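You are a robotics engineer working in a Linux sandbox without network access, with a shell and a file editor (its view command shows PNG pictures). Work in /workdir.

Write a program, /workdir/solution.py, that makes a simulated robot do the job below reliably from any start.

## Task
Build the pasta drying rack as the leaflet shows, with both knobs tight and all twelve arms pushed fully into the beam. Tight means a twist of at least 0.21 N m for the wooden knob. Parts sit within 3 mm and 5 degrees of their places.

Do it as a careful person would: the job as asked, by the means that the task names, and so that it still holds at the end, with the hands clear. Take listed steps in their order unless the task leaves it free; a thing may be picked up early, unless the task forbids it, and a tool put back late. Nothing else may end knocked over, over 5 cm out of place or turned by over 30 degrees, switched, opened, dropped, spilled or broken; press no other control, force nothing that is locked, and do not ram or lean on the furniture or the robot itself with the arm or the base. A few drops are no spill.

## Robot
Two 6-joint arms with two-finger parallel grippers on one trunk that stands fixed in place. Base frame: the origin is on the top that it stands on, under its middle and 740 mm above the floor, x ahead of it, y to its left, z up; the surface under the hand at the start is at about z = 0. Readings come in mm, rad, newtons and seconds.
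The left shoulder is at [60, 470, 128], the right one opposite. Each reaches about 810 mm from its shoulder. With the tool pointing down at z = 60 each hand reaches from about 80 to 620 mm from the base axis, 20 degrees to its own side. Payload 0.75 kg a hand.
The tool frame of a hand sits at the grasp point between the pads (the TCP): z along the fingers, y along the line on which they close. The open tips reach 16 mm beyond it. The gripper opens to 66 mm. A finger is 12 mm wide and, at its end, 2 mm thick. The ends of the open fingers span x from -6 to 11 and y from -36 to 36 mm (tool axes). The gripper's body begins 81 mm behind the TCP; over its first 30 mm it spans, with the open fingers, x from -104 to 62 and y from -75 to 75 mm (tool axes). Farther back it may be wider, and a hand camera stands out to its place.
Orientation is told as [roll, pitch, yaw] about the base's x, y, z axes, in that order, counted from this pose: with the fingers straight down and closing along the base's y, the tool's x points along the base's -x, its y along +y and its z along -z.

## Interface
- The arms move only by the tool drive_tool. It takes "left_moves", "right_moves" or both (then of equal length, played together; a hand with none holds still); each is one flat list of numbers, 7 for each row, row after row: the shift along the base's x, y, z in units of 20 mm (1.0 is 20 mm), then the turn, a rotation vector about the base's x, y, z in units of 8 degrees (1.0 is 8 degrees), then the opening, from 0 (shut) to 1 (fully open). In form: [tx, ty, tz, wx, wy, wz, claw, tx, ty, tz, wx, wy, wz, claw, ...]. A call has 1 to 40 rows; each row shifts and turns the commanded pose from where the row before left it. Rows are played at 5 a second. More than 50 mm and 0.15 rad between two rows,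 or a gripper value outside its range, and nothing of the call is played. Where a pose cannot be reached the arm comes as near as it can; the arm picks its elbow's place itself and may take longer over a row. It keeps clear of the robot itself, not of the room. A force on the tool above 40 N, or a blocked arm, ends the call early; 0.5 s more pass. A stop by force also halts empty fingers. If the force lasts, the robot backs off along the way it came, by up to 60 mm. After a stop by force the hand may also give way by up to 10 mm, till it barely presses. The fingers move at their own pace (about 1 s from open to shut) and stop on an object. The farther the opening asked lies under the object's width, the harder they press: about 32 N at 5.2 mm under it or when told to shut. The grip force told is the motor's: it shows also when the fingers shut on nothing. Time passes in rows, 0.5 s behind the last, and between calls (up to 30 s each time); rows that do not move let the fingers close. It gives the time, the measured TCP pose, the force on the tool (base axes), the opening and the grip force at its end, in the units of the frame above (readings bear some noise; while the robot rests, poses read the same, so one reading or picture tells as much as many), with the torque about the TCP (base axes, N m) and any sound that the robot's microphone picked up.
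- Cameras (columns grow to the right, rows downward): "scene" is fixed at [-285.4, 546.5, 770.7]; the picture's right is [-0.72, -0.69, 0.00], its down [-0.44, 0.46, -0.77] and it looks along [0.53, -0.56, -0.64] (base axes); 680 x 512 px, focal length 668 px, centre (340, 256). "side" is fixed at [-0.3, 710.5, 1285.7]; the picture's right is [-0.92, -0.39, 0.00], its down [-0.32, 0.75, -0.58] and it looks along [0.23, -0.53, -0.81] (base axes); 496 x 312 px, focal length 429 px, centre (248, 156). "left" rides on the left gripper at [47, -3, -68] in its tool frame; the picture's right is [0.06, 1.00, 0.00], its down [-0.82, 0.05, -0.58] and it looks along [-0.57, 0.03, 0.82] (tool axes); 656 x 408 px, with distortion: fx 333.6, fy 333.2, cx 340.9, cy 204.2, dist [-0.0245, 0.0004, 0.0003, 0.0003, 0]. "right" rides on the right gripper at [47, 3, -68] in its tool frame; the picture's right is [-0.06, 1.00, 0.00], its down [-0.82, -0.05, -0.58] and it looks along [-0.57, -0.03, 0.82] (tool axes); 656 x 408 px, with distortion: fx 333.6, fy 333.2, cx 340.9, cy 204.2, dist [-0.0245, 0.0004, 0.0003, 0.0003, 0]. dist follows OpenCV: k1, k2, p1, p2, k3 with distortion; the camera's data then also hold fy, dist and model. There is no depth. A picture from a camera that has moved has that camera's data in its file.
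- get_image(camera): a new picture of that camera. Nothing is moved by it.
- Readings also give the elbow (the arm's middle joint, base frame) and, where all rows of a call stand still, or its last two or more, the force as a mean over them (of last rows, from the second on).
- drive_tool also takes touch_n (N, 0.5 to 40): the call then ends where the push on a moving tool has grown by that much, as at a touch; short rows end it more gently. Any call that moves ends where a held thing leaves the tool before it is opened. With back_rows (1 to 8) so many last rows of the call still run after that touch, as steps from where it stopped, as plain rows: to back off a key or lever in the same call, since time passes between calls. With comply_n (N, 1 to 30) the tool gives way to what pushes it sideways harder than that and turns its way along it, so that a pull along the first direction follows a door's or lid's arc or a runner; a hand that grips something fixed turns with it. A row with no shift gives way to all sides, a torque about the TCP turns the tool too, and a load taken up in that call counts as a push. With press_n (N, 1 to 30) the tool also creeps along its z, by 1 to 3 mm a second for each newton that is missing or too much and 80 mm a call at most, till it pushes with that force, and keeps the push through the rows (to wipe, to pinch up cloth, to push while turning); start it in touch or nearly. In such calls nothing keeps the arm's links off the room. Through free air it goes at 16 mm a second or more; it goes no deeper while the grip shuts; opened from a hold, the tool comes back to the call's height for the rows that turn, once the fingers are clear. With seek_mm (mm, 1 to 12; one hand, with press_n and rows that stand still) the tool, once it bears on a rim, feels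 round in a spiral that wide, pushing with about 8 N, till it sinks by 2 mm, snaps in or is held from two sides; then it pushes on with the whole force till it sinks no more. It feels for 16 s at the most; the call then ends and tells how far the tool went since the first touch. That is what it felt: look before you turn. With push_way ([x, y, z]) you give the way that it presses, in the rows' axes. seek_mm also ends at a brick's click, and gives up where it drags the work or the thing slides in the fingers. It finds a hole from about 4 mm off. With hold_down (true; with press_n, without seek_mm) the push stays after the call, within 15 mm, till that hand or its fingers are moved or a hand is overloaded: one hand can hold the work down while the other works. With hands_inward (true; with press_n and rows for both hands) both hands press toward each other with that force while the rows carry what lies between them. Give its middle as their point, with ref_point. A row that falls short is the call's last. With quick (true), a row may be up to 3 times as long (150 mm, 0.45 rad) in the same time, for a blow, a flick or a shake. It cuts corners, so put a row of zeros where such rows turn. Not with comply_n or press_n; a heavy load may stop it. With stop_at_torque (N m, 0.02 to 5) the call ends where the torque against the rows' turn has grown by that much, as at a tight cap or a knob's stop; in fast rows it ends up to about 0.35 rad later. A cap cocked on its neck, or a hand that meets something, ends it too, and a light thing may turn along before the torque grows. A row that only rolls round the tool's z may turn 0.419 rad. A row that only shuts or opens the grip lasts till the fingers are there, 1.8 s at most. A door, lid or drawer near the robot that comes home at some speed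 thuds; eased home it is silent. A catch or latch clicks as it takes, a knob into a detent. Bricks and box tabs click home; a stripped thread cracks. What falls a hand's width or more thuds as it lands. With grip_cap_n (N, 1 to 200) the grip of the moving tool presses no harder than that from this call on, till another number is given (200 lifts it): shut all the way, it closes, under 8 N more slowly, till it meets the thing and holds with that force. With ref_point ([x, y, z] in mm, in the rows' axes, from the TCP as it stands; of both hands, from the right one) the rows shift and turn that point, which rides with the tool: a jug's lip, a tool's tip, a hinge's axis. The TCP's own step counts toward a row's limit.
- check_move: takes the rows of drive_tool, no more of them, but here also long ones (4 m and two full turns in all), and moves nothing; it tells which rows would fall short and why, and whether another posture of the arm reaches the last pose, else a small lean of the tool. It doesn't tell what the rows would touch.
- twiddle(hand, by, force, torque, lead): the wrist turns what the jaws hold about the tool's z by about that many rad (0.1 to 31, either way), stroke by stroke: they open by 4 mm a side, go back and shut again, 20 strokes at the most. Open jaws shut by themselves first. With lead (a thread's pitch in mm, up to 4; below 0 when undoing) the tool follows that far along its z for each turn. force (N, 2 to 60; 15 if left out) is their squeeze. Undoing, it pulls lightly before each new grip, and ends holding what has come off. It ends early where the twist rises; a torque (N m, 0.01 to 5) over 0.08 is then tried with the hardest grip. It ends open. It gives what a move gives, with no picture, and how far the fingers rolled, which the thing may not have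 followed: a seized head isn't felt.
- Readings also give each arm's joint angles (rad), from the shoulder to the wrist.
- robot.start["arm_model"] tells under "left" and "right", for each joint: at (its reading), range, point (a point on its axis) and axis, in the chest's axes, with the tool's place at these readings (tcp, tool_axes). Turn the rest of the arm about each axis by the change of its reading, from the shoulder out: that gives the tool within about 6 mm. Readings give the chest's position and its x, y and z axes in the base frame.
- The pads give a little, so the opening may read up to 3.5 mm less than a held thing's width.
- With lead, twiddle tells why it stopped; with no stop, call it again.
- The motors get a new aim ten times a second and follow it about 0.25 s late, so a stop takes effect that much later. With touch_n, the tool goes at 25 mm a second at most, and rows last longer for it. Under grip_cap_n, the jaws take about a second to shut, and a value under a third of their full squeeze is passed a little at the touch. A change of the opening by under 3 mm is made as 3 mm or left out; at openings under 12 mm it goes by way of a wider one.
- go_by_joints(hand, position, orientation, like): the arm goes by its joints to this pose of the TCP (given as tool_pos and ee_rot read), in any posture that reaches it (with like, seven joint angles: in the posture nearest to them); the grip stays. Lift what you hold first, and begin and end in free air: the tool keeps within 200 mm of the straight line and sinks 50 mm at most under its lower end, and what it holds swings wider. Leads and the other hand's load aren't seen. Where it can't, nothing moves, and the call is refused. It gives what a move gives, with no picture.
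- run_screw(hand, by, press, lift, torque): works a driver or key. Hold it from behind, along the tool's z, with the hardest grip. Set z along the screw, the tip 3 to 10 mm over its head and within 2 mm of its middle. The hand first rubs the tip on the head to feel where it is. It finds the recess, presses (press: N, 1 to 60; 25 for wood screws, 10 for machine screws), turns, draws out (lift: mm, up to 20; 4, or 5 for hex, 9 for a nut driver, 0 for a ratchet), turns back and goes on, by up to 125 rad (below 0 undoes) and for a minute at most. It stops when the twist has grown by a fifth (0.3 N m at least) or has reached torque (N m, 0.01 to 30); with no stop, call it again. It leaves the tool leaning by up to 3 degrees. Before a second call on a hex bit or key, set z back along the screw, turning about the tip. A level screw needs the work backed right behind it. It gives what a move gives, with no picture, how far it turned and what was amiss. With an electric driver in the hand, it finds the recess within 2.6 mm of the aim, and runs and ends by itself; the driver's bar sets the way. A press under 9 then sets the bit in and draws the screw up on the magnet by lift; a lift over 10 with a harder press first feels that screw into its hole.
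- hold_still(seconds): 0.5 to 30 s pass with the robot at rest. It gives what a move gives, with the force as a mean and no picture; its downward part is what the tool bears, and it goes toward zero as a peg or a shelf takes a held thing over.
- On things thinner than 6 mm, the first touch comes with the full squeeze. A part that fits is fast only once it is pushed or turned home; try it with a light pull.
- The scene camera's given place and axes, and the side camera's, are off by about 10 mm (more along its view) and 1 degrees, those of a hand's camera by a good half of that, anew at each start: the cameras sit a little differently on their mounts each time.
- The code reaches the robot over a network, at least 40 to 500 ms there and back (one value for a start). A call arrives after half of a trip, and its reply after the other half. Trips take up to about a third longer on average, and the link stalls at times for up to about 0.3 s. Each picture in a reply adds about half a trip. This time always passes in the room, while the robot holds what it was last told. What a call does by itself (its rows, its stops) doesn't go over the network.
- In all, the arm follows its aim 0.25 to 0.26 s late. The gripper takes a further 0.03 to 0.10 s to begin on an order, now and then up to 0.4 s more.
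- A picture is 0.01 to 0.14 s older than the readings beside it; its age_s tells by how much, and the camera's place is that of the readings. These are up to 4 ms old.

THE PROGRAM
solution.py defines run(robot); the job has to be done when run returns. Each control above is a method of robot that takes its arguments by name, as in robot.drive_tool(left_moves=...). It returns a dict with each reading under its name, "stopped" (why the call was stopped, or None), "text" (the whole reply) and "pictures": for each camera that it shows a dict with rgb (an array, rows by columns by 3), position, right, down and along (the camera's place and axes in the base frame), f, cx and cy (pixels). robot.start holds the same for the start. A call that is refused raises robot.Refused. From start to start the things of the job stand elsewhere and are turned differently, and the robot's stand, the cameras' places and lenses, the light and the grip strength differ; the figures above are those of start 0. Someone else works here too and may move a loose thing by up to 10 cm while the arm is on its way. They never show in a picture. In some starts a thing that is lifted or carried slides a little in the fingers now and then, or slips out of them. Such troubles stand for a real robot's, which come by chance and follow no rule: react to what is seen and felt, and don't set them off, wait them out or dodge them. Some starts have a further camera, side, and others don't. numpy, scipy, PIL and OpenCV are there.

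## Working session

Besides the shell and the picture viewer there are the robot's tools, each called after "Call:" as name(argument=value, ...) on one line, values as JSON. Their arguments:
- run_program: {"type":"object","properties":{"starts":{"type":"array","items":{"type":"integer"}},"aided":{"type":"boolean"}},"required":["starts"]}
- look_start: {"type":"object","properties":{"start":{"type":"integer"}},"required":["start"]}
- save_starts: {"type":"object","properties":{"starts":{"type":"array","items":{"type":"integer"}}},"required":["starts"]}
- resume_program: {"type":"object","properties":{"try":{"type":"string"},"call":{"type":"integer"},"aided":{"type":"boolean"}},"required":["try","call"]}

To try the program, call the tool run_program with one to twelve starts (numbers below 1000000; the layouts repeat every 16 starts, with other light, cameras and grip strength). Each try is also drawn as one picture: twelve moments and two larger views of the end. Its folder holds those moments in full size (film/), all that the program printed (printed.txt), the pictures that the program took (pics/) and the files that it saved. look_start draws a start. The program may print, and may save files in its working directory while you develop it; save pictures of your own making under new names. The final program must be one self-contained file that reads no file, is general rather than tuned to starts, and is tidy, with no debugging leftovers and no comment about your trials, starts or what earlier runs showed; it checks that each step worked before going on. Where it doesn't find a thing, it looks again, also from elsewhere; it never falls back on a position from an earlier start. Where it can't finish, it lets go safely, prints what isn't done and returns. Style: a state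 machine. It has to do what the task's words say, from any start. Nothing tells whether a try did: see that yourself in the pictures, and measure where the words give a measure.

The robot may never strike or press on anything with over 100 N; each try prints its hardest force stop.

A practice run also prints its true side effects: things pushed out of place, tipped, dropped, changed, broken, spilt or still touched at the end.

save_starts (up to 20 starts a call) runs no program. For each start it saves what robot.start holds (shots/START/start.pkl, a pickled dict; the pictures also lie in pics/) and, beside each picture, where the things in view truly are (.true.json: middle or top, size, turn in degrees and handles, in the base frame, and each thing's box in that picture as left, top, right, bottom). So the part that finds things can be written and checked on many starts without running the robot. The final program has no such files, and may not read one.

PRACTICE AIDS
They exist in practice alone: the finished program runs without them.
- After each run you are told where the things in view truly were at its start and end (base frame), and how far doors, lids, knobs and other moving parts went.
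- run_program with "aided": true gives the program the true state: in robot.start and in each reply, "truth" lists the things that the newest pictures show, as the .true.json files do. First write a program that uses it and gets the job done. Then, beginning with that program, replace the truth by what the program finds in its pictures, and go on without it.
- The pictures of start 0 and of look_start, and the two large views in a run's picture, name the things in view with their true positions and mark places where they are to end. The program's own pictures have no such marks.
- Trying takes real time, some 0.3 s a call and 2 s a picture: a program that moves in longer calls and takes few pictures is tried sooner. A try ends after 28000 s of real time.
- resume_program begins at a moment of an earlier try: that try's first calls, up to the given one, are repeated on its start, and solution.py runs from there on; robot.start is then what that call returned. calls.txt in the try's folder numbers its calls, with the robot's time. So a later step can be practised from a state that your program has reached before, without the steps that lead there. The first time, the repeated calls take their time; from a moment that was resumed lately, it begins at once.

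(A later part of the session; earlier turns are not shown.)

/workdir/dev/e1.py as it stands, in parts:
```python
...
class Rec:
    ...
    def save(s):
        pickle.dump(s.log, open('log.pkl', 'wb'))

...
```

Call:
run_program(starts=[140,141,142,143,144,145,146,147,148,149,150,151])

```text
start 140: the program ran to its end; ended at 1507 s after 1013 calls; force stops 0; side effects: none; picture: runs/073_start140/film.png
truly, at the start (base frame, mm): rack base middle [303.0, -198.0, 15.0], turned 107.0 degrees; cross foot middle [229.0, 72.0, 15.0], turned 23.0 degrees; rack post middle [341.0, -39.0, 15.0], turned -88.0 degrees; cross foot middle [272.0, -369.0, 15.0], turned 4.0 degrees; rack post middle [379.0, -308.0, 15.0], turned -90.0 degrees; rack beam middle [110.0, 93.0, 13.0], turned -2.0 degrees; drying arm middle [337.0, 229.0, 19.0], turned -100.0 degrees; drying arm middle [376.0, 221.0, 19.0], turned -100.0 degrees; drying arm middle [415.0, 214.0, 19.0], turned -100.0 degrees; drying arm middle [455.0, 207.0, 19.0], turned -100.0 degrees; drying arm middle [494.0, 200.0, 19.0], turned -100.0 degrees; drying arm middle [533.0, 193.0, 19.0], turned -100.0 degrees; drying arm middle [413.0, -527.0, 19.0], turned -98.0 degrees; drying arm middle [452.0, -533.0, 19.0], turned -98.0 degrees; drying arm middle [492.0, -538.0, 19.0], turned -98.0 degrees; drying arm middle [532.0, -544.0, 19.0], turned -98.0 degrees
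truly, at the end (base frame, mm): rack base middle [232.0, -86.0, 15.0], turned 94.0 degrees; cross foot middle [337.0, -79.0, 15.0], turned 94.0 degrees; rack post middle [186.0, -90.0, 139.0], turned 4.0 degrees; cross foot middle [128.0, -95.0, 15.0], turned 94.0 degrees; rack post middle [277.0, -83.0, 139.0], turned 4.0 degrees; rack beam middle [231.0, -87.0, 243.0], turned 94.0 degrees; drying arm middle [294.0, -5.0, 239.0], turned -86.0 degrees; drying arm middle [203.0, -11.0, 239.0], turned -87.0 degrees; drying arm middle [157.0, -14.0, 239.0], turned -86.0 degrees; drying arm middle [111.0, -17.0, 239.0], turned -86.0 degrees; drying arm middle [248.0, -8.0, 239.0], turned -85.0 degrees; drying arm middle [340.0, -2.0, 239.0], turned -86.0 degrees; drying arm middle [119.0, -171.0, 240.0], turned 92.0 degrees; drying arm middle [167.0, -168.0, 239.0], turned 94.0 degrees; drying arm middle [212.0, -165.0, 239.0], turned 93.0 degrees; drying arm middle [258.0, -162.0, 239.0], turned 93.0 degrees
Trouble in state fetch: stopped in row 6 (right hand): the held thing left the tool
The rack is built, with the knobs at 0.40 and 0.36 N m.

start 141: the program ran to its end; ended at 1668 s after 1097 calls; force stops 0; side effects: none; picture: runs/073_start141/film.png
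truly, at the start (base frame, mm): rack base middle [363.0, -169.0, 15.0], turned -87.0 degrees; cross foot middle [297.0, -1.0, 15.0], turned 174.0 degrees; rack post middle [373.0, -64.0, 15.0], turned -92.0 degrees; cross foot middle [353.0, -252.0, 15.0], turned 173.0 degrees; rack post middle [327.0, -332.0, 15.0], turned -100.0 degrees; rack beam middle [122.0, -64.0, 13.0], turned 174.0 degrees; drying arm middle [291.0, 161.0, 19.0], turned -74.0 degrees; drying arm middle [330.0, 172.0, 19.0], turned -74.0 degrees; drying arm middle [368.0, 182.0, 19.0], turned -74.0 degrees; drying arm middle [407.0, 193.0, 19.0], turned -74.0 degrees; drying arm middle [445.0, 204.0, 19.0], turned -74.0 degrees; drying arm middle [484.0, 215.0, 19.0], turned -74.0 degrees; drying arm middle [289.0, -607.0, 19.0], turned -86.0 degrees; drying arm middle [329.0, -604.0, 19.0], turned -86.0 degrees; drying arm middle [369.0, -602.0, 19.0], turned -86.0 degrees; drying arm middle [409.0, -599.0, 19.0], turned -86.0 degrees
truly, at the end (base frame, mm): rack base middle [232.0, -82.0, 15.0], turned -85.0 degrees; cross foot middle [337.0, -73.0, 15.0], turned -85.0 degrees; rack post middle [277.0, -78.0, 139.0], turned 5.0 degrees; cross foot middle [128.0, -91.0, 15.0], turned -85.0 degrees; rack post middle [186.0, -86.0, 139.0], turned -85.0 degrees; rack beam middle [232.0, -83.0, 243.0], turned -85.0 degrees; drying arm middle [340.0, 4.0, 239.0], turned -85.0 degrees; drying arm middle [294.0, 0.0, 239.0], turned -85.0 degrees; drying arm middle [248.0, -4.0, 239.0], turned -85.0 degrees; drying arm middle [202.0, -8.0, 239.0], turned -85.0 degrees; drying arm middle [156.0, -12.0, 239.0], turned -85.0 degrees; drying arm middle [110.0, -16.0, 239.0], turned -85.0 degrees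; drying arm middle [354.0, -149.0, 239.0], turned 95.0 degrees; drying arm middle [307.0, -154.0, 239.0], turned 95.0 degrees; drying arm middle [263.0, -158.0, 239.0], turned 96.0 degrees; drying arm middle [218.0, -162.0, 239.0], turned 96.0 degrees
Trouble in state set_aside: the foot is not where it was
The rack is built, with the knobs at 0.29 and 0.29 N m.

start 142: the program ran to its end; ended at 2220 s after 1041 calls; force stops 0; side effects: none; picture: runs/073_start142/film.png
truly, at the start (base frame, mm): rack base middle [316.0, -107.0, 15.0], turned 100.0 degrees; cross foot middle [282.0, 63.0, 15.0], turned -5.0 degrees; rack post middle [367.0, -6.0, 15.0], turned -91.0 degrees; cross foot middle [331.0, -336.0, 15.0], turned -3.0 degrees; rack post middle [379.0, -258.0, 15.0], turned -90.0 degrees; rack beam middle [301.0, 152.0, 13.0], turned 90.0 degrees; drying arm middle [262.0, 286.0, 19.0], turned -92.0 degrees; drying arm middle [302.0, 284.0, 19.0], turned -92.0 degrees; drying arm middle [342.0, 283.0, 19.0], turned -92.0 degrees; drying arm middle [382.0, 281.0, 19.0], turned -92.0 degrees; drying arm middle [421.0, 279.0, 19.0], turned -92.0 degrees; drying arm middle [461.0, 278.0, 19.0], turned -92.0 degrees; drying arm middle [253.0, -504.0, 19.0], turned -100.0 degrees; drying arm middle [293.0, -511.0, 19.0], turned -100.0 degrees; drying arm middle [332.0, -517.0, 19.0], turned -100.0 degrees; drying arm middle [372.0, -524.0, 19.0], turned -100.0 degrees
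truly, at the end (base frame, mm): rack base middle [235.0, -85.0, 15.0], turned 96.0 degrees; cross foot middle [131.0, -96.0, 15.0], turned -84.0 degrees; rack post middle [189.0, -90.0, 139.0], turned -84.0 degrees; cross foot middle [339.0, -75.0, 15.0], turned -84.0 degrees; rack post middle [280.0, -81.0, 139.0], turned 6.0 degrees; rack beam middle [235.0, -86.0, 243.0], turned -84.0 degrees; drying arm middle [342.0, 2.0, 239.0], turned 95.0 degrees; drying arm middle [296.0, -2.0, 239.0], turned 96.0 degrees; drying arm middle [250.0, -6.0, 239.0], turned 95.0 degrees; drying arm middle [205.0, -11.0, 239.0], turned 95.0 degrees; drying arm middle [114.0, -20.0, 239.0], turned 95.0 degrees; drying arm middle [160.0, -16.0, 239.0], turned 95.0 degrees; drying arm middle [358.0, -151.0, 240.0], turned 96.0 degrees; drying arm middle [311.0, -156.0, 239.0], turned 96.0 degrees; drying arm middle [265.0, -161.0, 239.0], turned 95.0 degrees; drying arm middle [218.0, -165.0, 239.0], turned 94.0 degrees
Trouble in state set_aside: stopped in row 6 (left hand): the held thing left the tool
The rack is built, with the knobs at 0.30 and 0.29 N m.

start 143: the program ran to its end; ended at 1938 s after 1275 calls; force stops 0; side effects: none; picture: runs/073_start143/film.png
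truly, at the start (base frame, mm): rack base middle [368.0, -148.0, 15.0], turned -95.0 degrees; cross foot middle [358.0, 1.0, 15.0], turned -1.0 degrees; rack post middle [383.0, -58.0, 15.0], turned -85.0 degrees; cross foot middle [118.0, -298.0, 15.0], turned 135.0 degrees; rack post middle [381.0, -309.0, 15.0], turned -101.0 degrees; rack beam middle [188.0, 91.0, 13.0], turned -4.0 degrees; drying arm middle [361.0, 143.0, 19.0], turned -62.0 degrees; drying arm middle [396.0, 161.0, 19.0], turned -62.0 degrees; drying arm middle [431.0, 180.0, 19.0], turned -62.0 degrees; drying arm middle [467.0, 199.0, 19.0], turned -62.0 degrees; drying arm middle [502.0, 218.0, 19.0], turned -62.0 degrees; drying arm middle [537.0, 236.0, 19.0], turned -62.0 degrees; drying arm middle [229.0, -513.0, 19.0], turned -76.0 degrees; drying arm middle [268.0, -503.0, 19.0], turned -76.0 degrees; drying arm middle [307.0, -493.0, 19.0], turned -76.0 degrees; drying arm middle [345.0, -483.0, 19.0], turned -76.0 degrees
truly, at the end (base frame, mm): rack base middle [232.0, -83.0, 15.0], turned -85.0 degrees; cross foot middle [337.0, -74.0, 15.0], turned 95.0 degrees; rack post middle [187.0, -86.0, 139.0], turned 5.0 degrees; cross foot middle [128.0, -91.0, 15.0], turned 95.0 degrees; rack post middle [278.0, -79.0, 139.0], turned 5.0 degrees; rack beam middle [232.0, -83.0, 243.0], turned 95.0 degrees; drying arm middle [340.0, 3.0, 239.0], turned -85.0 degrees; drying arm middle [293.0, -1.0, 239.0], turned -84.0 degrees; drying arm middle [247.0, -5.0, 239.0], turned -84.0 degrees; drying arm middle [202.0, -8.0, 239.0], turned -85.0 degrees; drying arm middle [156.0, -12.0, 239.0], turned -85.0 degrees; drying arm middle [110.0, -16.0, 239.0], turned -85.0 degrees;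 drying arm middle [354.0, -151.0, 239.0], turned 96.0 degrees; drying arm middle [307.0, -155.0, 239.0], turned 95.0 degrees; drying arm middle [261.0, -159.0, 239.0], turned 95.0 degrees; drying arm middle [217.0, -162.0, 239.0], turned -84.0 degrees
The rack is built, with the knobs at 0.34 and 0.32 N m.

start 144: the program ran to its end; ended at 2216 s after 1153 calls; force stops 0; side effects: none; picture: runs/073_start144/film.png
truly, at the start (base frame, mm): rack base middle [322.0, -143.0, 15.0], turned 87.0 degrees; cross foot middle [303.0, 68.0, 15.0], turned -2.0 degrees; rack post middle [274.0, -33.0, 15.0], turned -79.0 degrees; cross foot middle [272.0, -328.0, 15.0], turned -5.0 degrees; rack post middle [293.0, -223.0, 15.0], turned -88.0 degrees; rack beam middle [328.0, 127.0, 13.0], turned -90.0 degrees; drying arm middle [228.0, 275.0, 19.0], turned -95.0 degrees; drying arm middle [268.0, 272.0, 19.0], turned -95.0 degrees; drying arm middle [307.0, 269.0, 19.0], turned -95.0 degrees; drying arm middle [347.0, 265.0, 19.0], turned -95.0 degrees; drying arm middle [387.0, 262.0, 19.0], turned -95.0 degrees; drying arm middle [427.0, 258.0, 19.0], turned -95.0 degrees; drying arm middle [266.0, -516.0, 19.0], turned -96.0 degrees; drying arm middle [306.0, -520.0, 19.0], turned -96.0 degrees; drying arm middle [346.0, -523.0, 19.0], turned -96.0 degrees; drying arm middle [385.0, -527.0, 19.0], turned -96.0 degrees
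truly, at the end (base frame, mm): rack base middle [236.0, -84.0, 15.0], turned 95.0 degrees; cross foot middle [132.0, -94.0, 15.0], turned -85.0 degrees; rack post middle [282.0, -79.0, 139.0], turned 5.0 degrees; cross foot middle [341.0, -74.0, 15.0], turned 95.0 degrees; rack post middle [191.0, -88.0, 139.0], turned -85.0 degrees; rack beam middle [237.0, -83.0, 243.0], turned 96.0 degrees; drying arm middle [343.0, 6.0, 239.0], turned 96.0 degrees; drying arm middle [296.0, 1.0, 239.0], turned 97.0 degrees; drying arm middle [205.0, -8.0, 239.0], turned -84.0 degrees; drying arm middle [159.0, -14.0, 239.0], turned -83.0 degrees; drying arm middle [114.0, -19.0, 239.0], turned -84.0 degrees; drying arm middle [250.0, -4.0, 239.0], turned 97.0 degrees; drying arm middle [359.0, -148.0, 239.0], turned 96.0 degrees; drying arm middle [314.0, -152.0, 239.0], turned 97.0 degrees; drying arm middle [269.0, -157.0, 239.0], turned 97.0 degrees; drying arm middle [222.0, -162.0, 239.0], turned 96.0 degrees
Trouble in state fetch: the foot is not where it was
The rack is built, with the knobs at 0.30 and 0.34 N m.

start 145: the program ran to its end; ended at 1994 s after 1169 calls; force stops 2, the hardest at 40 N; side effects: none; picture: runs/073_start145/film.png
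truly, at the start (base frame, mm): rack base middle [335.0, -86.0, 15.0], turned -89.0 degrees; cross foot middle [145.0, -4.0, 15.0], turned -90.0 degrees; rack post middle [326.0, 20.0, 15.0], turned -101.0 degrees; cross foot middle [326.0, -317.0, 15.0], turned -8.0 degrees; rack post middle [301.0, -182.0, 15.0], turned -85.0 degrees; rack beam middle [371.0, 123.0, 13.0], turned -92.0 degrees; drying arm middle [221.0, 281.0, 19.0], turned -93.0 degrees; drying arm middle [261.0, 279.0, 19.0], turned -93.0 degrees; drying arm middle [301.0, 277.0, 19.0], turned -93.0 degrees; drying arm middle [340.0, 275.0, 19.0], turned -93.0 degrees; drying arm middle [380.0, 273.0, 19.0], turned -93.0 degrees; drying arm middle [420.0, 271.0, 19.0], turned -93.0 degrees; drying arm middle [228.0, -506.0, 19.0], turned -95.0 degrees; drying arm middle [267.0, -510.0, 19.0], turned -95.0 degrees; drying arm middle [307.0, -514.0, 19.0], turned -95.0 degrees; drying arm middle [347.0, -518.0, 19.0], turned -95.0 degrees
truly, at the end (base frame, mm): rack base middle [230.0, -85.0, 15.0], turned -89.0 degrees; cross foot middle [125.0, -87.0, 15.0], turned -89.0 degrees; rack post middle [184.0, -86.0, 139.0], turned -179.0 degrees; cross foot middle [335.0, -83.0, 15.0], turned -89.0 degrees; rack post middle [275.0, -84.0, 139.0], turned 1.0 degrees; rack beam middle [230.0, -85.0, 243.0], turned 92.0 degrees; drying arm middle [346.0, -4.0, 239.0], turned 89.0 degrees; drying arm middle [296.0, -6.0, 239.0], turned 92.0 degrees; drying arm middle [250.0, -7.0, 239.0], turned 92.0 degrees; drying arm middle [204.0, -9.0, 239.0], turned 92.0 degrees; drying arm middle [159.0, -10.0, 239.0], turned 92.0 degrees; drying arm middle [112.0, -12.0, 239.0], turned 93.0 degrees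; drying arm middle [348.0, -158.0, 239.0], turned 92.0 degrees; drying arm middle [302.0, -160.0, 239.0], turned 92.0 degrees; drying arm middle [255.0, -162.0, 239.0], turned 91.0 degrees; drying arm middle [209.0, -163.0, 239.0], turned 92.0 degrees
Trouble in state insert: the arm does not go in
Trouble in state recover: stopped in row 4 (right hand): the force on the tool passed its limit at 40 N (the readings are from after the stop)
Trouble in state recover: stopped in row 5 (right hand): the force on the tool passed its limit at 40 N (the readings are from after the stop)
The rack is built, with the knobs at 0.38 and 0.29 N m.

start 146: the program ran to its end; ended at 2073 s after 1148 calls; force stops 0; side effects: none; picture: runs/073_start146/film.png
truly, at the start (base frame, mm): rack base middle [344.0, -158.0, 15.0], turned 100.0 degrees; cross foot middle [104.0, -86.0, 15.0], turned 11.0 degrees; rack post middle [365.0, -57.0, 15.0], turned -90.0 degrees; cross foot middle [420.0, -339.0, 15.0], turned 14.0 degrees; rack post middle [276.0, -260.0, 15.0], turned -93.0 degrees; rack beam middle [382.0, 80.0, 13.0], turned -91.0 degrees; drying arm middle [280.0, 230.0, 19.0], turned -100.0 degrees; drying arm middle [319.0, 223.0, 19.0], turned -100.0 degrees; drying arm middle [359.0, 216.0, 19.0], turned -100.0 degrees; drying arm middle [398.0, 210.0, 19.0], turned -100.0 degrees; drying arm middle [438.0, 203.0, 19.0], turned -100.0 degrees; drying arm middle [477.0, 196.0, 19.0], turned -100.0 degrees; drying arm middle [252.0, -587.0, 19.0], turned -87.0 degrees; drying arm middle [292.0, -585.0, 19.0], turned -87.0 degrees; drying arm middle [332.0, -583.0, 19.0], turned -87.0 degrees; drying arm middle [372.0, -580.0, 19.0],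 turned -87.0 degrees
truly, at the end (base frame, mm): rack base middle [235.0, -86.0, 15.0], turned 97.0 degrees; cross foot middle [339.0, -72.0, 15.0], turned -83.0 degrees; rack post middle [280.0, -80.0, 139.0], turned 7.0 degrees; cross foot middle [131.0, -99.0, 15.0], turned 97.0 degrees; rack post middle [189.0, -91.0, 139.0], turned -83.0 degrees; rack beam middle [235.0, -86.0, 243.0], turned 97.0 degrees; drying arm middle [340.0, 6.0, 239.0], turned -83.0 degrees; drying arm middle [293.0, 0.0, 239.0], turned -83.0 degrees; drying arm middle [202.0, -12.0, 239.0], turned -83.0 degrees; drying arm middle [112.0, -23.0, 239.0], turned -83.0 degrees; drying arm middle [158.0, -18.0, 239.0], turned -83.0 degrees; drying arm middle [248.0, -6.0, 239.0], turned -83.0 degrees; drying arm middle [360.0, -147.0, 239.0], turned 98.0 degrees; drying arm middle [314.0, -153.0, 239.0], turned 98.0 degrees; drying arm middle [267.0, -159.0, 239.0], turned 97.0 degrees; drying arm middle [222.0, -165.0, 239.0], turned 98.0 degrees
Trouble in state set_aside: stopped in row 7 (right hand): the held thing left the tool
The rack is built, with the knobs at 0.32 and 0.29 N m.

start 147: the program ran to its end; ended at 1505 s after 1043 calls; force stops 0; side effects: none; picture: runs/073_start147/film.png
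truly, at the start (base frame, mm): rack base middle [288.0, -143.0, 15.0], turned -83.0 degrees; cross foot middle [117.0, 91.0, 15.0], turned 86.0 degrees; rack post middle [314.0, 33.0, 15.0], turned -95.0 degrees; cross foot middle [298.0, -363.0, 15.0], turned 3.0 degrees; rack post middle [303.0, -261.0, 15.0], turned -84.0 degrees; rack beam middle [333.0, 116.0, 13.0], turned -93.0 degrees; drying arm middle [297.0, 268.0, 19.0], turned -96.0 degrees; drying arm middle [337.0, 264.0, 19.0], turned -96.0 degrees; drying arm middle [376.0, 259.0, 19.0], turned -96.0 degrees; drying arm middle [416.0, 255.0, 19.0], turned -96.0 degrees; drying arm middle [456.0, 251.0, 19.0], turned -96.0 degrees; drying arm middle [496.0, 246.0, 19.0], turned -96.0 degrees; drying arm middle [294.0, -519.0, 19.0], turned -74.0 degrees; drying arm middle [332.0, -508.0, 19.0], turned -74.0 degrees; drying arm middle [371.0, -496.0, 19.0], turned -74.0 degrees; drying arm middle [409.0, -485.0, 19.0], turned -74.0 degrees
truly, at the end (base frame, mm): rack base middle [233.0, -84.0, 15.0], turned -84.0 degrees; cross foot middle [129.0, -96.0, 15.0], turned 96.0 degrees; rack post middle [188.0, -89.0, 139.0], turned -174.0 degrees; cross foot middle [338.0, -73.0, 15.0], turned 96.0 degrees; rack post middle [279.0, -79.0, 139.0], turned 6.0 degrees; rack beam middle [233.0, -84.0, 243.0], turned 98.0 degrees; drying arm middle [337.0, 7.0, 239.0], turned -82.0 degrees; drying arm middle [154.0, -17.0, 239.0], turned -82.0 degrees; drying arm middle [108.0, -23.0, 239.0], turned -82.0 degrees; drying arm middle [200.0, -11.0, 239.0], turned 97.0 degrees; drying arm middle [246.0, -5.0, 239.0], turned 97.0 degrees; drying arm middle [292.0, 1.0, 239.0], turned 97.0 degrees; drying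 arm middle [358.0, -146.0, 239.0], turned 98.0 degrees; drying arm middle [312.0, -152.0, 239.0], turned 98.0 degrees; drying arm middle [266.0, -158.0, 239.0], turned 98.0 degrees; drying arm middle [221.0, -164.0, 239.0], turned 98.0 degrees
The rack is built, with the knobs at 0.44 and 0.32 N m.

start 148: the program ran to its end; ended at 1771 s after 1142 calls; force stops 0; side effects: none; picture: runs/073_start148/film.png
truly, at the start (base frame, mm): rack base middle [386.0, -146.0, 15.0], turned -91.0 degrees; cross foot middle [216.0, -222.0, 15.0], turned 88.0 degrees; rack post middle [316.0, -27.0, 15.0], turned -90.0 degrees; cross foot middle [389.0, -346.0, 15.0], turned 32.0 degrees; rack post middle [382.0, -234.0, 15.0], turned -87.0 degrees; rack beam middle [221.0, 88.0, 13.0], turned -108.0 degrees; drying arm middle [298.0, 244.0, 19.0], turned -90.0 degrees; drying arm middle [338.0, 244.0, 19.0], turned -90.0 degrees; drying arm middle [378.0, 244.0, 19.0], turned -90.0 degrees; drying arm middle [418.0, 244.0, 19.0], turned -90.0 degrees; drying arm middle [458.0, 244.0, 19.0], turned -90.0 degrees; drying arm middle [498.0, 244.0, 19.0], turned -90.0 degrees; drying arm middle [254.0, -571.0, 19.0], turned -77.0 degrees; drying arm middle [293.0, -562.0, 19.0], turned -77.0 degrees; drying arm middle [332.0, -553.0, 19.0], turned -77.0 degrees; drying arm middle [371.0, -544.0, 19.0], turned -77.0 degrees
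truly, at the end (base frame, mm): rack base middle [237.0, -86.0, 15.0], turned -84.0 degrees; cross foot middle [133.0, -97.0, 15.0], turned 96.0 degrees; rack post middle [192.0, -90.0, 139.0], turned -84.0 degrees; cross foot middle [342.0, -76.0, 15.0], turned -84.0 degrees; rack post middle [283.0, -81.0, 139.0], turned 6.0 degrees; rack beam middle [237.0, -86.0, 243.0], turned 96.0 degrees; drying arm middle [297.0, -2.0, 239.0], turned -84.0 degrees; drying arm middle [206.0, -12.0, 239.0], turned -84.0 degrees; drying arm middle [160.0, -16.0, 239.0], turned -84.0 degrees; drying arm middle [114.0, -21.0, 239.0], turned -84.0 degrees; drying arm middle [252.0, -7.0, 239.0], turned 96.0 degrees; drying arm middle [344.0, 2.0, 239.0], turned 96.0 degrees; drying arm middle [359.0, -151.0, 239.0], turned 96.0 degrees; drying arm middle [313.0, -156.0, 239.0], turned 96.0 degrees; drying arm middle [266.0, -161.0, 239.0], turned 95.0 degrees; drying arm middle [221.0, -165.0, 239.0], turned 95.0 degrees
Trouble in state fetch: the beam is not where it was
The rack is built, with the knobs at 0.30 and 0.28 N m.

start 149: the program ran to its end; ended at 2001 s after 1182 calls; force stops 0; side effects: none; picture: runs/073_start149/film.png
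truly, at the start (base frame, mm): rack base middle [253.0, -182.0, 15.0], turned 87.0 degrees; cross foot middle [137.0, -57.0, 15.0], turned -178.0 degrees; rack post middle [366.0, -66.0, 15.0], turned -95.0 degrees; cross foot middle [296.0, -375.0, 15.0], turned 173.0 degrees; rack post middle [315.0, -305.0, 15.0], turned -85.0 degrees; rack beam middle [371.0, 89.0, 13.0], turned -96.0 degrees; drying arm middle [287.0, 218.0, 19.0], turned -91.0 degrees; drying arm middle [327.0, 218.0, 19.0], turned -91.0 degrees; drying arm middle [367.0, 217.0, 19.0], turned -91.0 degrees; drying arm middle [407.0, 216.0, 19.0], turned -91.0 degrees; drying arm middle [447.0, 215.0, 19.0], turned -91.0 degrees; drying arm middle [487.0, 214.0, 19.0], turned -91.0 degrees; drying arm middle [274.0, -533.0, 19.0], turned -91.0 degrees; drying arm middle [314.0, -534.0, 19.0], turned -91.0 degrees; drying arm middle [354.0, -535.0, 19.0], turned -91.0 degrees; drying arm middle [394.0, -536.0, 19.0], turned -91.0 degrees
truly, at the end (base frame, mm): rack base middle [235.0, -83.0, 15.0], turned 95.0 degrees; cross foot middle [340.0, -74.0, 15.0], turned -85.0 degrees; rack post middle [190.0, -87.0, 139.0], turned -175.0 degrees; cross foot middle [131.0, -94.0, 15.0], turned -85.0 degrees; rack post middle [281.0, -79.0, 139.0], turned 5.0 degrees; rack beam middle [236.0, -84.0, 243.0], turned 96.0 degrees; drying arm middle [342.0, 5.0, 239.0], turned -85.0 degrees; drying arm middle [297.0, 0.0, 239.0], turned -85.0 degrees; drying arm middle [249.0, -5.0, 239.0], turned -83.0 degrees; drying arm middle [204.0, -9.0, 239.0], turned -84.0 degrees; drying arm middle [159.0, -13.0, 239.0], turned -84.0 degrees; drying arm middle [113.0, -18.0, 239.0], turned -84.0 degrees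; drying arm middle [360.0, -150.0, 239.0], turned 97.0 degrees; drying arm middle [312.0, -153.0, 239.0], turned 96.0 degrees; drying arm middle [268.0, -158.0, 239.0], turned 97.0 degrees; drying arm middle [222.0, -163.0, 239.0], turned 97.0 degrees
Trouble in state fetch: the post is not where it was
The rack is built, with the knobs at 0.35 and 0.31 N m.

start 150: the program ran to its end; ended at 2122 s after 1128 calls; force stops 0; side effects: none; picture: runs/073_start150/film.png
truly, at the start (base frame, mm): rack base middle [363.0, -162.0, 15.0], turned -82.0 degrees; cross foot middle [583.0, 211.0, 15.0], turned 84.0 degrees; rack post middle [314.0, -27.0, 15.0], turned -109.0 degrees; cross foot middle [398.0, -340.0, 15.0], turned -177.0 degrees; rack post middle [317.0, -272.0, 15.0], turned -93.0 degrees; rack beam middle [128.0, 135.0, 13.0], turned -174.0 degrees; drying arm middle [282.0, 164.0, 19.0], turned -84.0 degrees; drying arm middle [322.0, 168.0, 19.0], turned -84.0 degrees; drying arm middle [362.0, 172.0, 19.0], turned -84.0 degrees; drying arm middle [401.0, 176.0, 19.0], turned -84.0 degrees; drying arm middle [441.0, 180.0, 19.0], turned -84.0 degrees; drying arm middle [481.0, 184.0, 19.0], turned -84.0 degrees; drying arm middle [346.0, -502.0, 19.0], turned -99.0 degrees; drying arm middle [385.0, -508.0, 19.0], turned -99.0 degrees; drying arm middle [425.0, -514.0, 19.0], turned -99.0 degrees; drying arm middle [464.0, -520.0, 19.0], turned -99.0 degrees
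truly, at the end (base frame, mm): rack base middle [228.0, -87.0, 15.0], turned -85.0 degrees; cross foot middle [124.0, -97.0, 15.0], turned 96.0 degrees; rack post middle [274.0, -83.0, 139.0], turned 5.0 degrees; cross foot middle [333.0, -77.0, 15.0], turned 96.0 degrees; rack post middle [183.0, -91.0, 139.0], turned -85.0 degrees; rack beam middle [228.0, -87.0, 243.0], turned -85.0 degrees; drying arm middle [337.0, 0.0, 239.0], turned -86.0 degrees; drying arm middle [290.0, -4.0, 239.0], turned -85.0 degrees; drying arm middle [245.0, -9.0, 239.0], turned -85.0 degrees; drying arm middle [199.0, -13.0, 239.0], turned -85.0 degrees; drying arm middle [153.0, -17.0, 239.0], turned -85.0 degrees; drying arm middle [107.0, -21.0, 239.0], turned -85.0 degrees; drying arm middle [350.0, -154.0, 239.0], turned 96.0 degrees; drying arm middle [258.0, -162.0, 239.0], turned 95.0 degrees; drying arm middle [164.0, -171.0, 239.0], turned 93.0 degrees; drying arm middle [120.0, -175.0, 239.0], turned 94.0 degrees
Trouble in state fetch: stopped in row 6 (left hand): the held thing left the tool
Trouble in state insert: stopped in row 4 (right hand): the held thing left the tool
The rack is built, with the knobs at 0.33 and 0.39 N m.

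start 151: the program ran to its end; ended at 1897 s after 1131 calls; force stops 0; side effects: none; picture: runs/073_start151/film.png
truly, at the start (base frame, mm): rack base middle [299.0, -157.0, 15.0], turned -107.0 degrees; cross foot middle [132.0, 234.0, 15.0], turned -123.0 degrees; rack post middle [379.0, -47.0, 15.0], turned -88.0 degrees; cross foot middle [222.0, -358.0, 15.0], turned 178.0 degrees; rack post middle [340.0, -268.0, 15.0], turned -87.0 degrees; rack beam middle [624.0, 205.0, 13.0], turned -5.0 degrees; drying arm middle [257.0, 189.0, 19.0], turned -92.0 degrees; drying arm middle [297.0, 187.0, 19.0], turned -92.0 degrees; drying arm middle [337.0, 186.0, 19.0], turned -92.0 degrees; drying arm middle [377.0, 184.0, 19.0], turned -92.0 degrees; drying arm middle [417.0, 182.0, 19.0], turned -92.0 degrees; drying arm middle [457.0, 180.0, 19.0], turned -92.0 degrees; drying arm middle [231.0, -476.0, 19.0], turned -111.0 degrees; drying arm middle [268.0, -491.0, 19.0], turned -111.0 degrees; drying arm middle [305.0, -505.0, 19.0], turned -111.0 degrees; drying arm middle [343.0, -519.0, 19.0], turned -111.0 degrees
truly, at the end (base frame, mm): rack base middle [241.0, -86.0, 15.0], turned -87.0 degrees; cross foot middle [137.0, -93.0, 15.0], turned 93.0 degrees; rack post middle [287.0, -84.0, 139.0], turned 3.0 degrees; cross foot middle [346.0, -81.0, 15.0], turned -87.0 degrees; rack post middle [196.0, -89.0, 139.0], turned -87.0 degrees; rack beam middle [242.0, -87.0, 243.0], turned -87.0 degrees; drying arm middle [356.0, -4.0, 239.0], turned -90.0 degrees; drying arm middle [306.0, -6.0, 239.0], turned -87.0 degrees; drying arm middle [260.0, -8.0, 239.0], turned -87.0 degrees; drying arm middle [214.0, -11.0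, 239.0], turned -87.0 degrees; drying arm middle [169.0, -14.0, 239.0], turned -87.0 degrees; drying arm middle [123.0, -16.0, 239.0], turned -87.0 degrees; drying arm middle [360.0, -158.0, 239.0], turned -87.0 degrees; drying arm middle [315.0, -160.0, 239.0], turned 93.0 degrees; drying arm middle [269.0, -163.0, 239.0], turned 93.0 degrees; drying arm middle [223.0, -165.0, 239.0], turned 93.0 degrees
Trouble in state fetch: stopped in row 6 (right hand): the held thing left the tool
Trouble in state fetch: the beam is not where it was
Trouble in state insert: the beam is not where it should be
The rack is built, with the knobs at 0.34 and 0.30 N m.
```

```bash
cd /workdir && cmp solution.py tmp/final_073.py && cmp solution.py runs/073_start151/solution.py && echo same && grep -nE "open\(|pickle|truth|imread|\.json" solution.py | head; python3 - <<'E'
from PIL import Image, ImageDraw
import glob, numpy as np
ims=[]
for s in range(140,152):
    im=Image.open(sorted(glob.glob(f'runs/073_start{s}/film/11_*'))[0]).convert('RGB')
    c=im.crop((215,45,485,285)).resize((459,408),Image.LANCZOS)
    ImageDraw.Draw(c).text((4,4),str(s),fill=(255,0,0)); ims.append(c)
M=Image.new('RGB',(459*4,408*3))
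for i,c in enumerate(ims): M.paste(c,((i%4)*459,(i//4)*408))
M.save('tmp/m073.png')
T={140:((231,-87,94),[(294,-5),(203,-11),(157,-14),(111,-17),(248,-8),(340,-2),(119,-171),(167,-168),(212,-165),(258,-162)]),
141:((232,-83,95),[(340,4),(294,0),(248,-4),(202,-8),(156,-12),(110,-16),(354,-149),(307,-154),(263,-158),(218,-162)]),
142:((235,-86,96),[(342,2),(296,-2),(250,-6),(205,-11),(114,-20),(160,-16),(358,-151),(311,-156),(265,-161),(218,-165)]),
143:((232,-83,95),[(340,3),(293,-1),(247,-5),(202,-8),(156,-12),(110,-16),(354,-151),(307,-155),(261,-159),(217,-162)]),
144:((237,-83,96),[(343,6),(296,1),(205,-8),(159,-14),(114,-19),(250,-4),(359,-148),(314,-152),(269,-157),(222,-162)]),
145:((230,-85,92),[(346,-4),(296,-6),(250,-7),(204,-9),(159,-10),(112,-12),(348,-158),(302,-160),(255,-162),(209,-163)]),
146:((235,-86,97),[(340,6),(293,0),(202,-12),(112,-23),(158,-18),(248,-6),(360,-147),(314,-153),(267,-159),(222,-165)]),
147:((233,-84,98),[(337,7),(154,-17),(108,-23),(200,-11),(246,-5),(292,1),(358,-146),(312,-152),(266,-158),(221,-164)]),
148:((237,-86,96),[(297,-2),(206,-12),(160,-16),(114,-21),(252,-7),(344,2),(359,-151),(313,-156),(266,-161),(221,-165)]),
149:((236,-84,96),[(342,5),(297,0),(249,-5),(204,-9),(159,-13),(113,-18),(360,-150),(312,-153),(268,-158),(222,-163)]),
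150:((228,-87,95),[(337,0),(290,-4),(245,-9),(199,-13),(153,-17),(107,-21),(350,-154),(258,-162),(164,-171),(120,-175)]),
151:((242,-87,93),[(356,-4),(306,-6),(260,-8),(214,-11),(169,-14),(123,-16),(360,-158),(315,-160),(269,-163),(223,-165)])}
for s,((x,y,a),P) in T.items():
    a=np.radians(a-90); P=np.array(P)-(x,y); u=P@(np.cos(a),np.sin(a)); v=np.abs(P@(-np.sin(a),np.cos(a)))
    side=np.abs(u[:,None]-np.arange(-115,116,46)).min(1)
    print(s,'short of home max %.1f'%(v-77).max(),'sideways max %.1f'%side.max())
E
```

```text
same
140 short of home max 1.2 sideways max 2.6
141 short of home max 0.5 sideways max 2.2
142 short of home max 1.3 sideways max 2.2
143 short of home max 1.4 sideways max 1.3
144 short of home max 0.9 sideways max 1.8
145 short of home max 0.8 sideways max 3.8
146 short of home max 1.5 sideways max 1.6
147 short of home max 1.8 sideways max 1.3
148 short of home max 0.7 sideways max 2.0
149 short of home max 1.7 sideways max 1.8
150 short of home max 1.3 sideways max 2.1
151 short of home max 0.9 sideways max 3.2
```

View /workdir/tmp/m073.png

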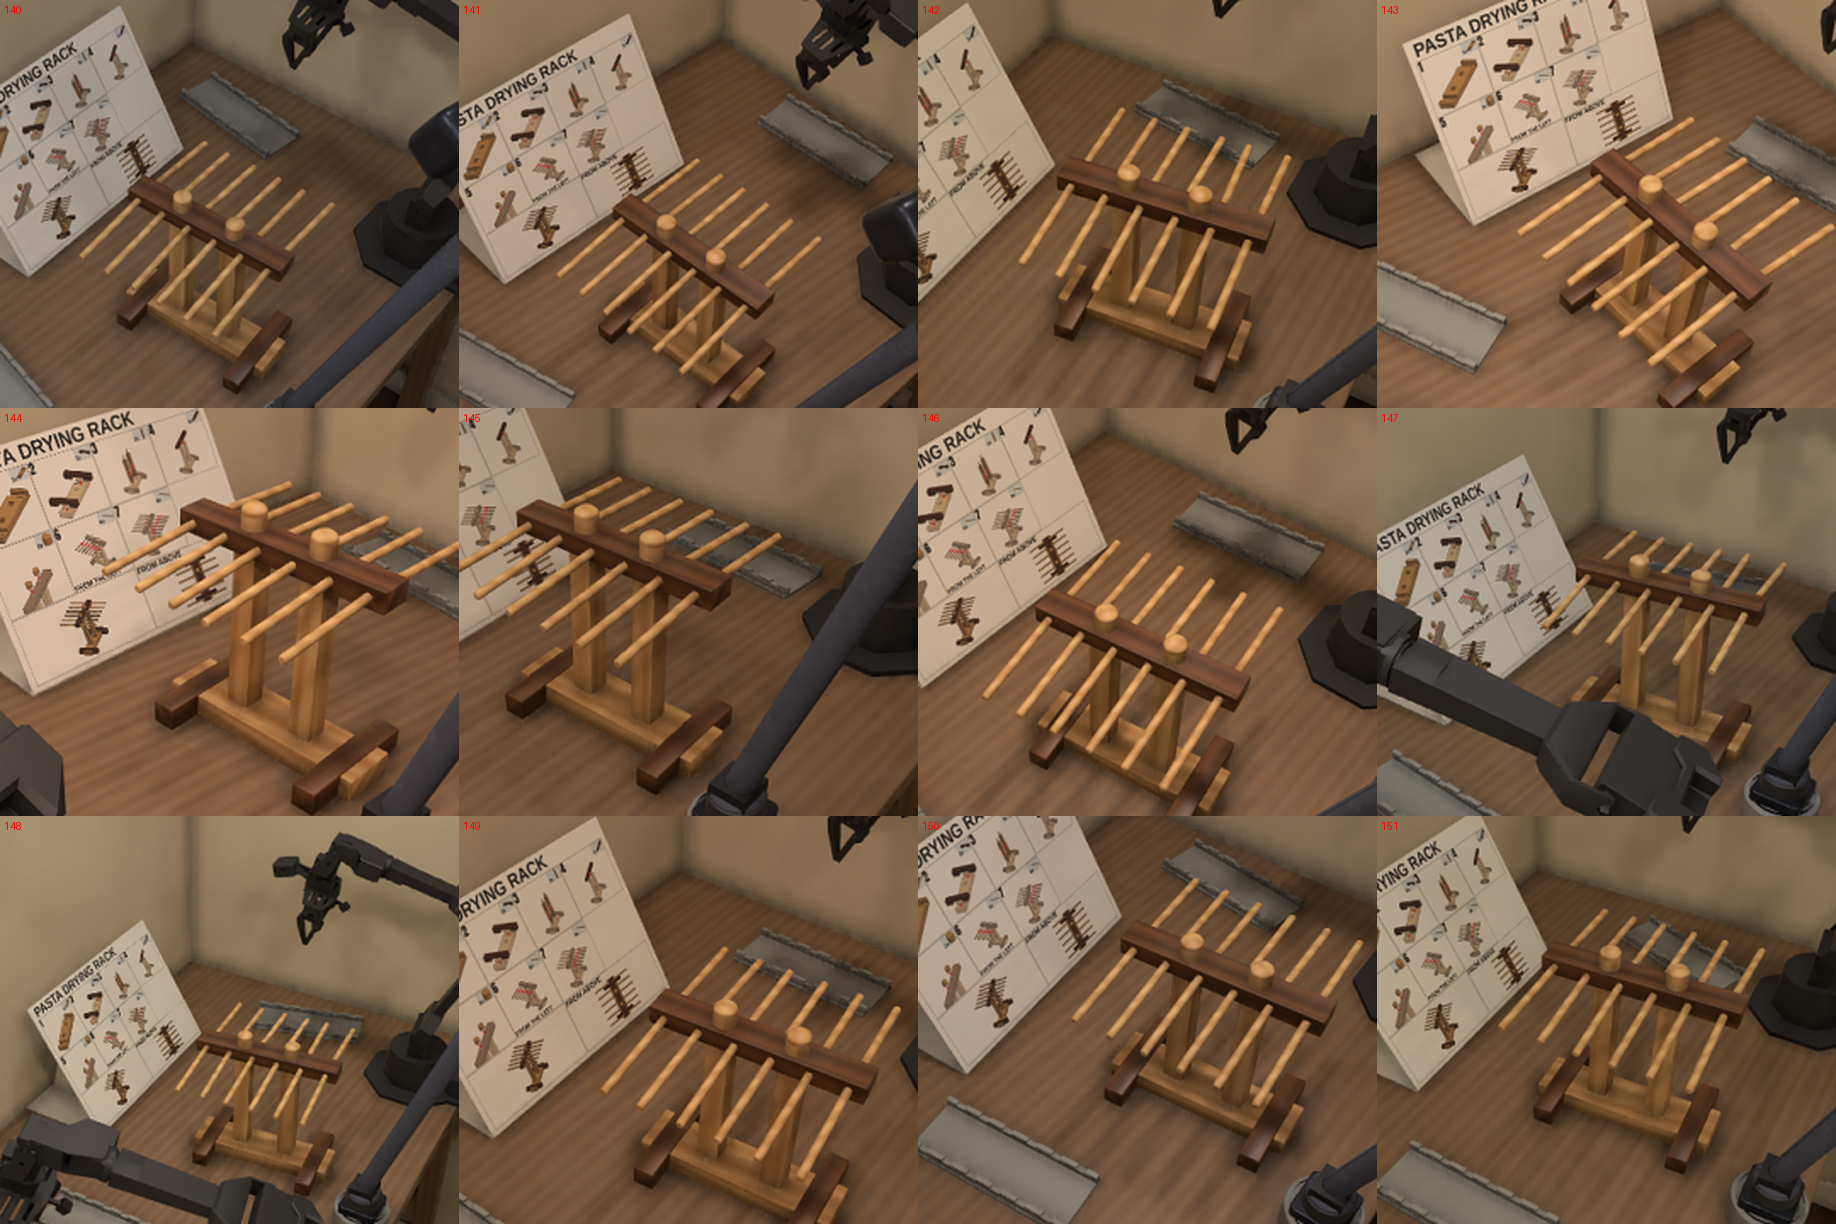

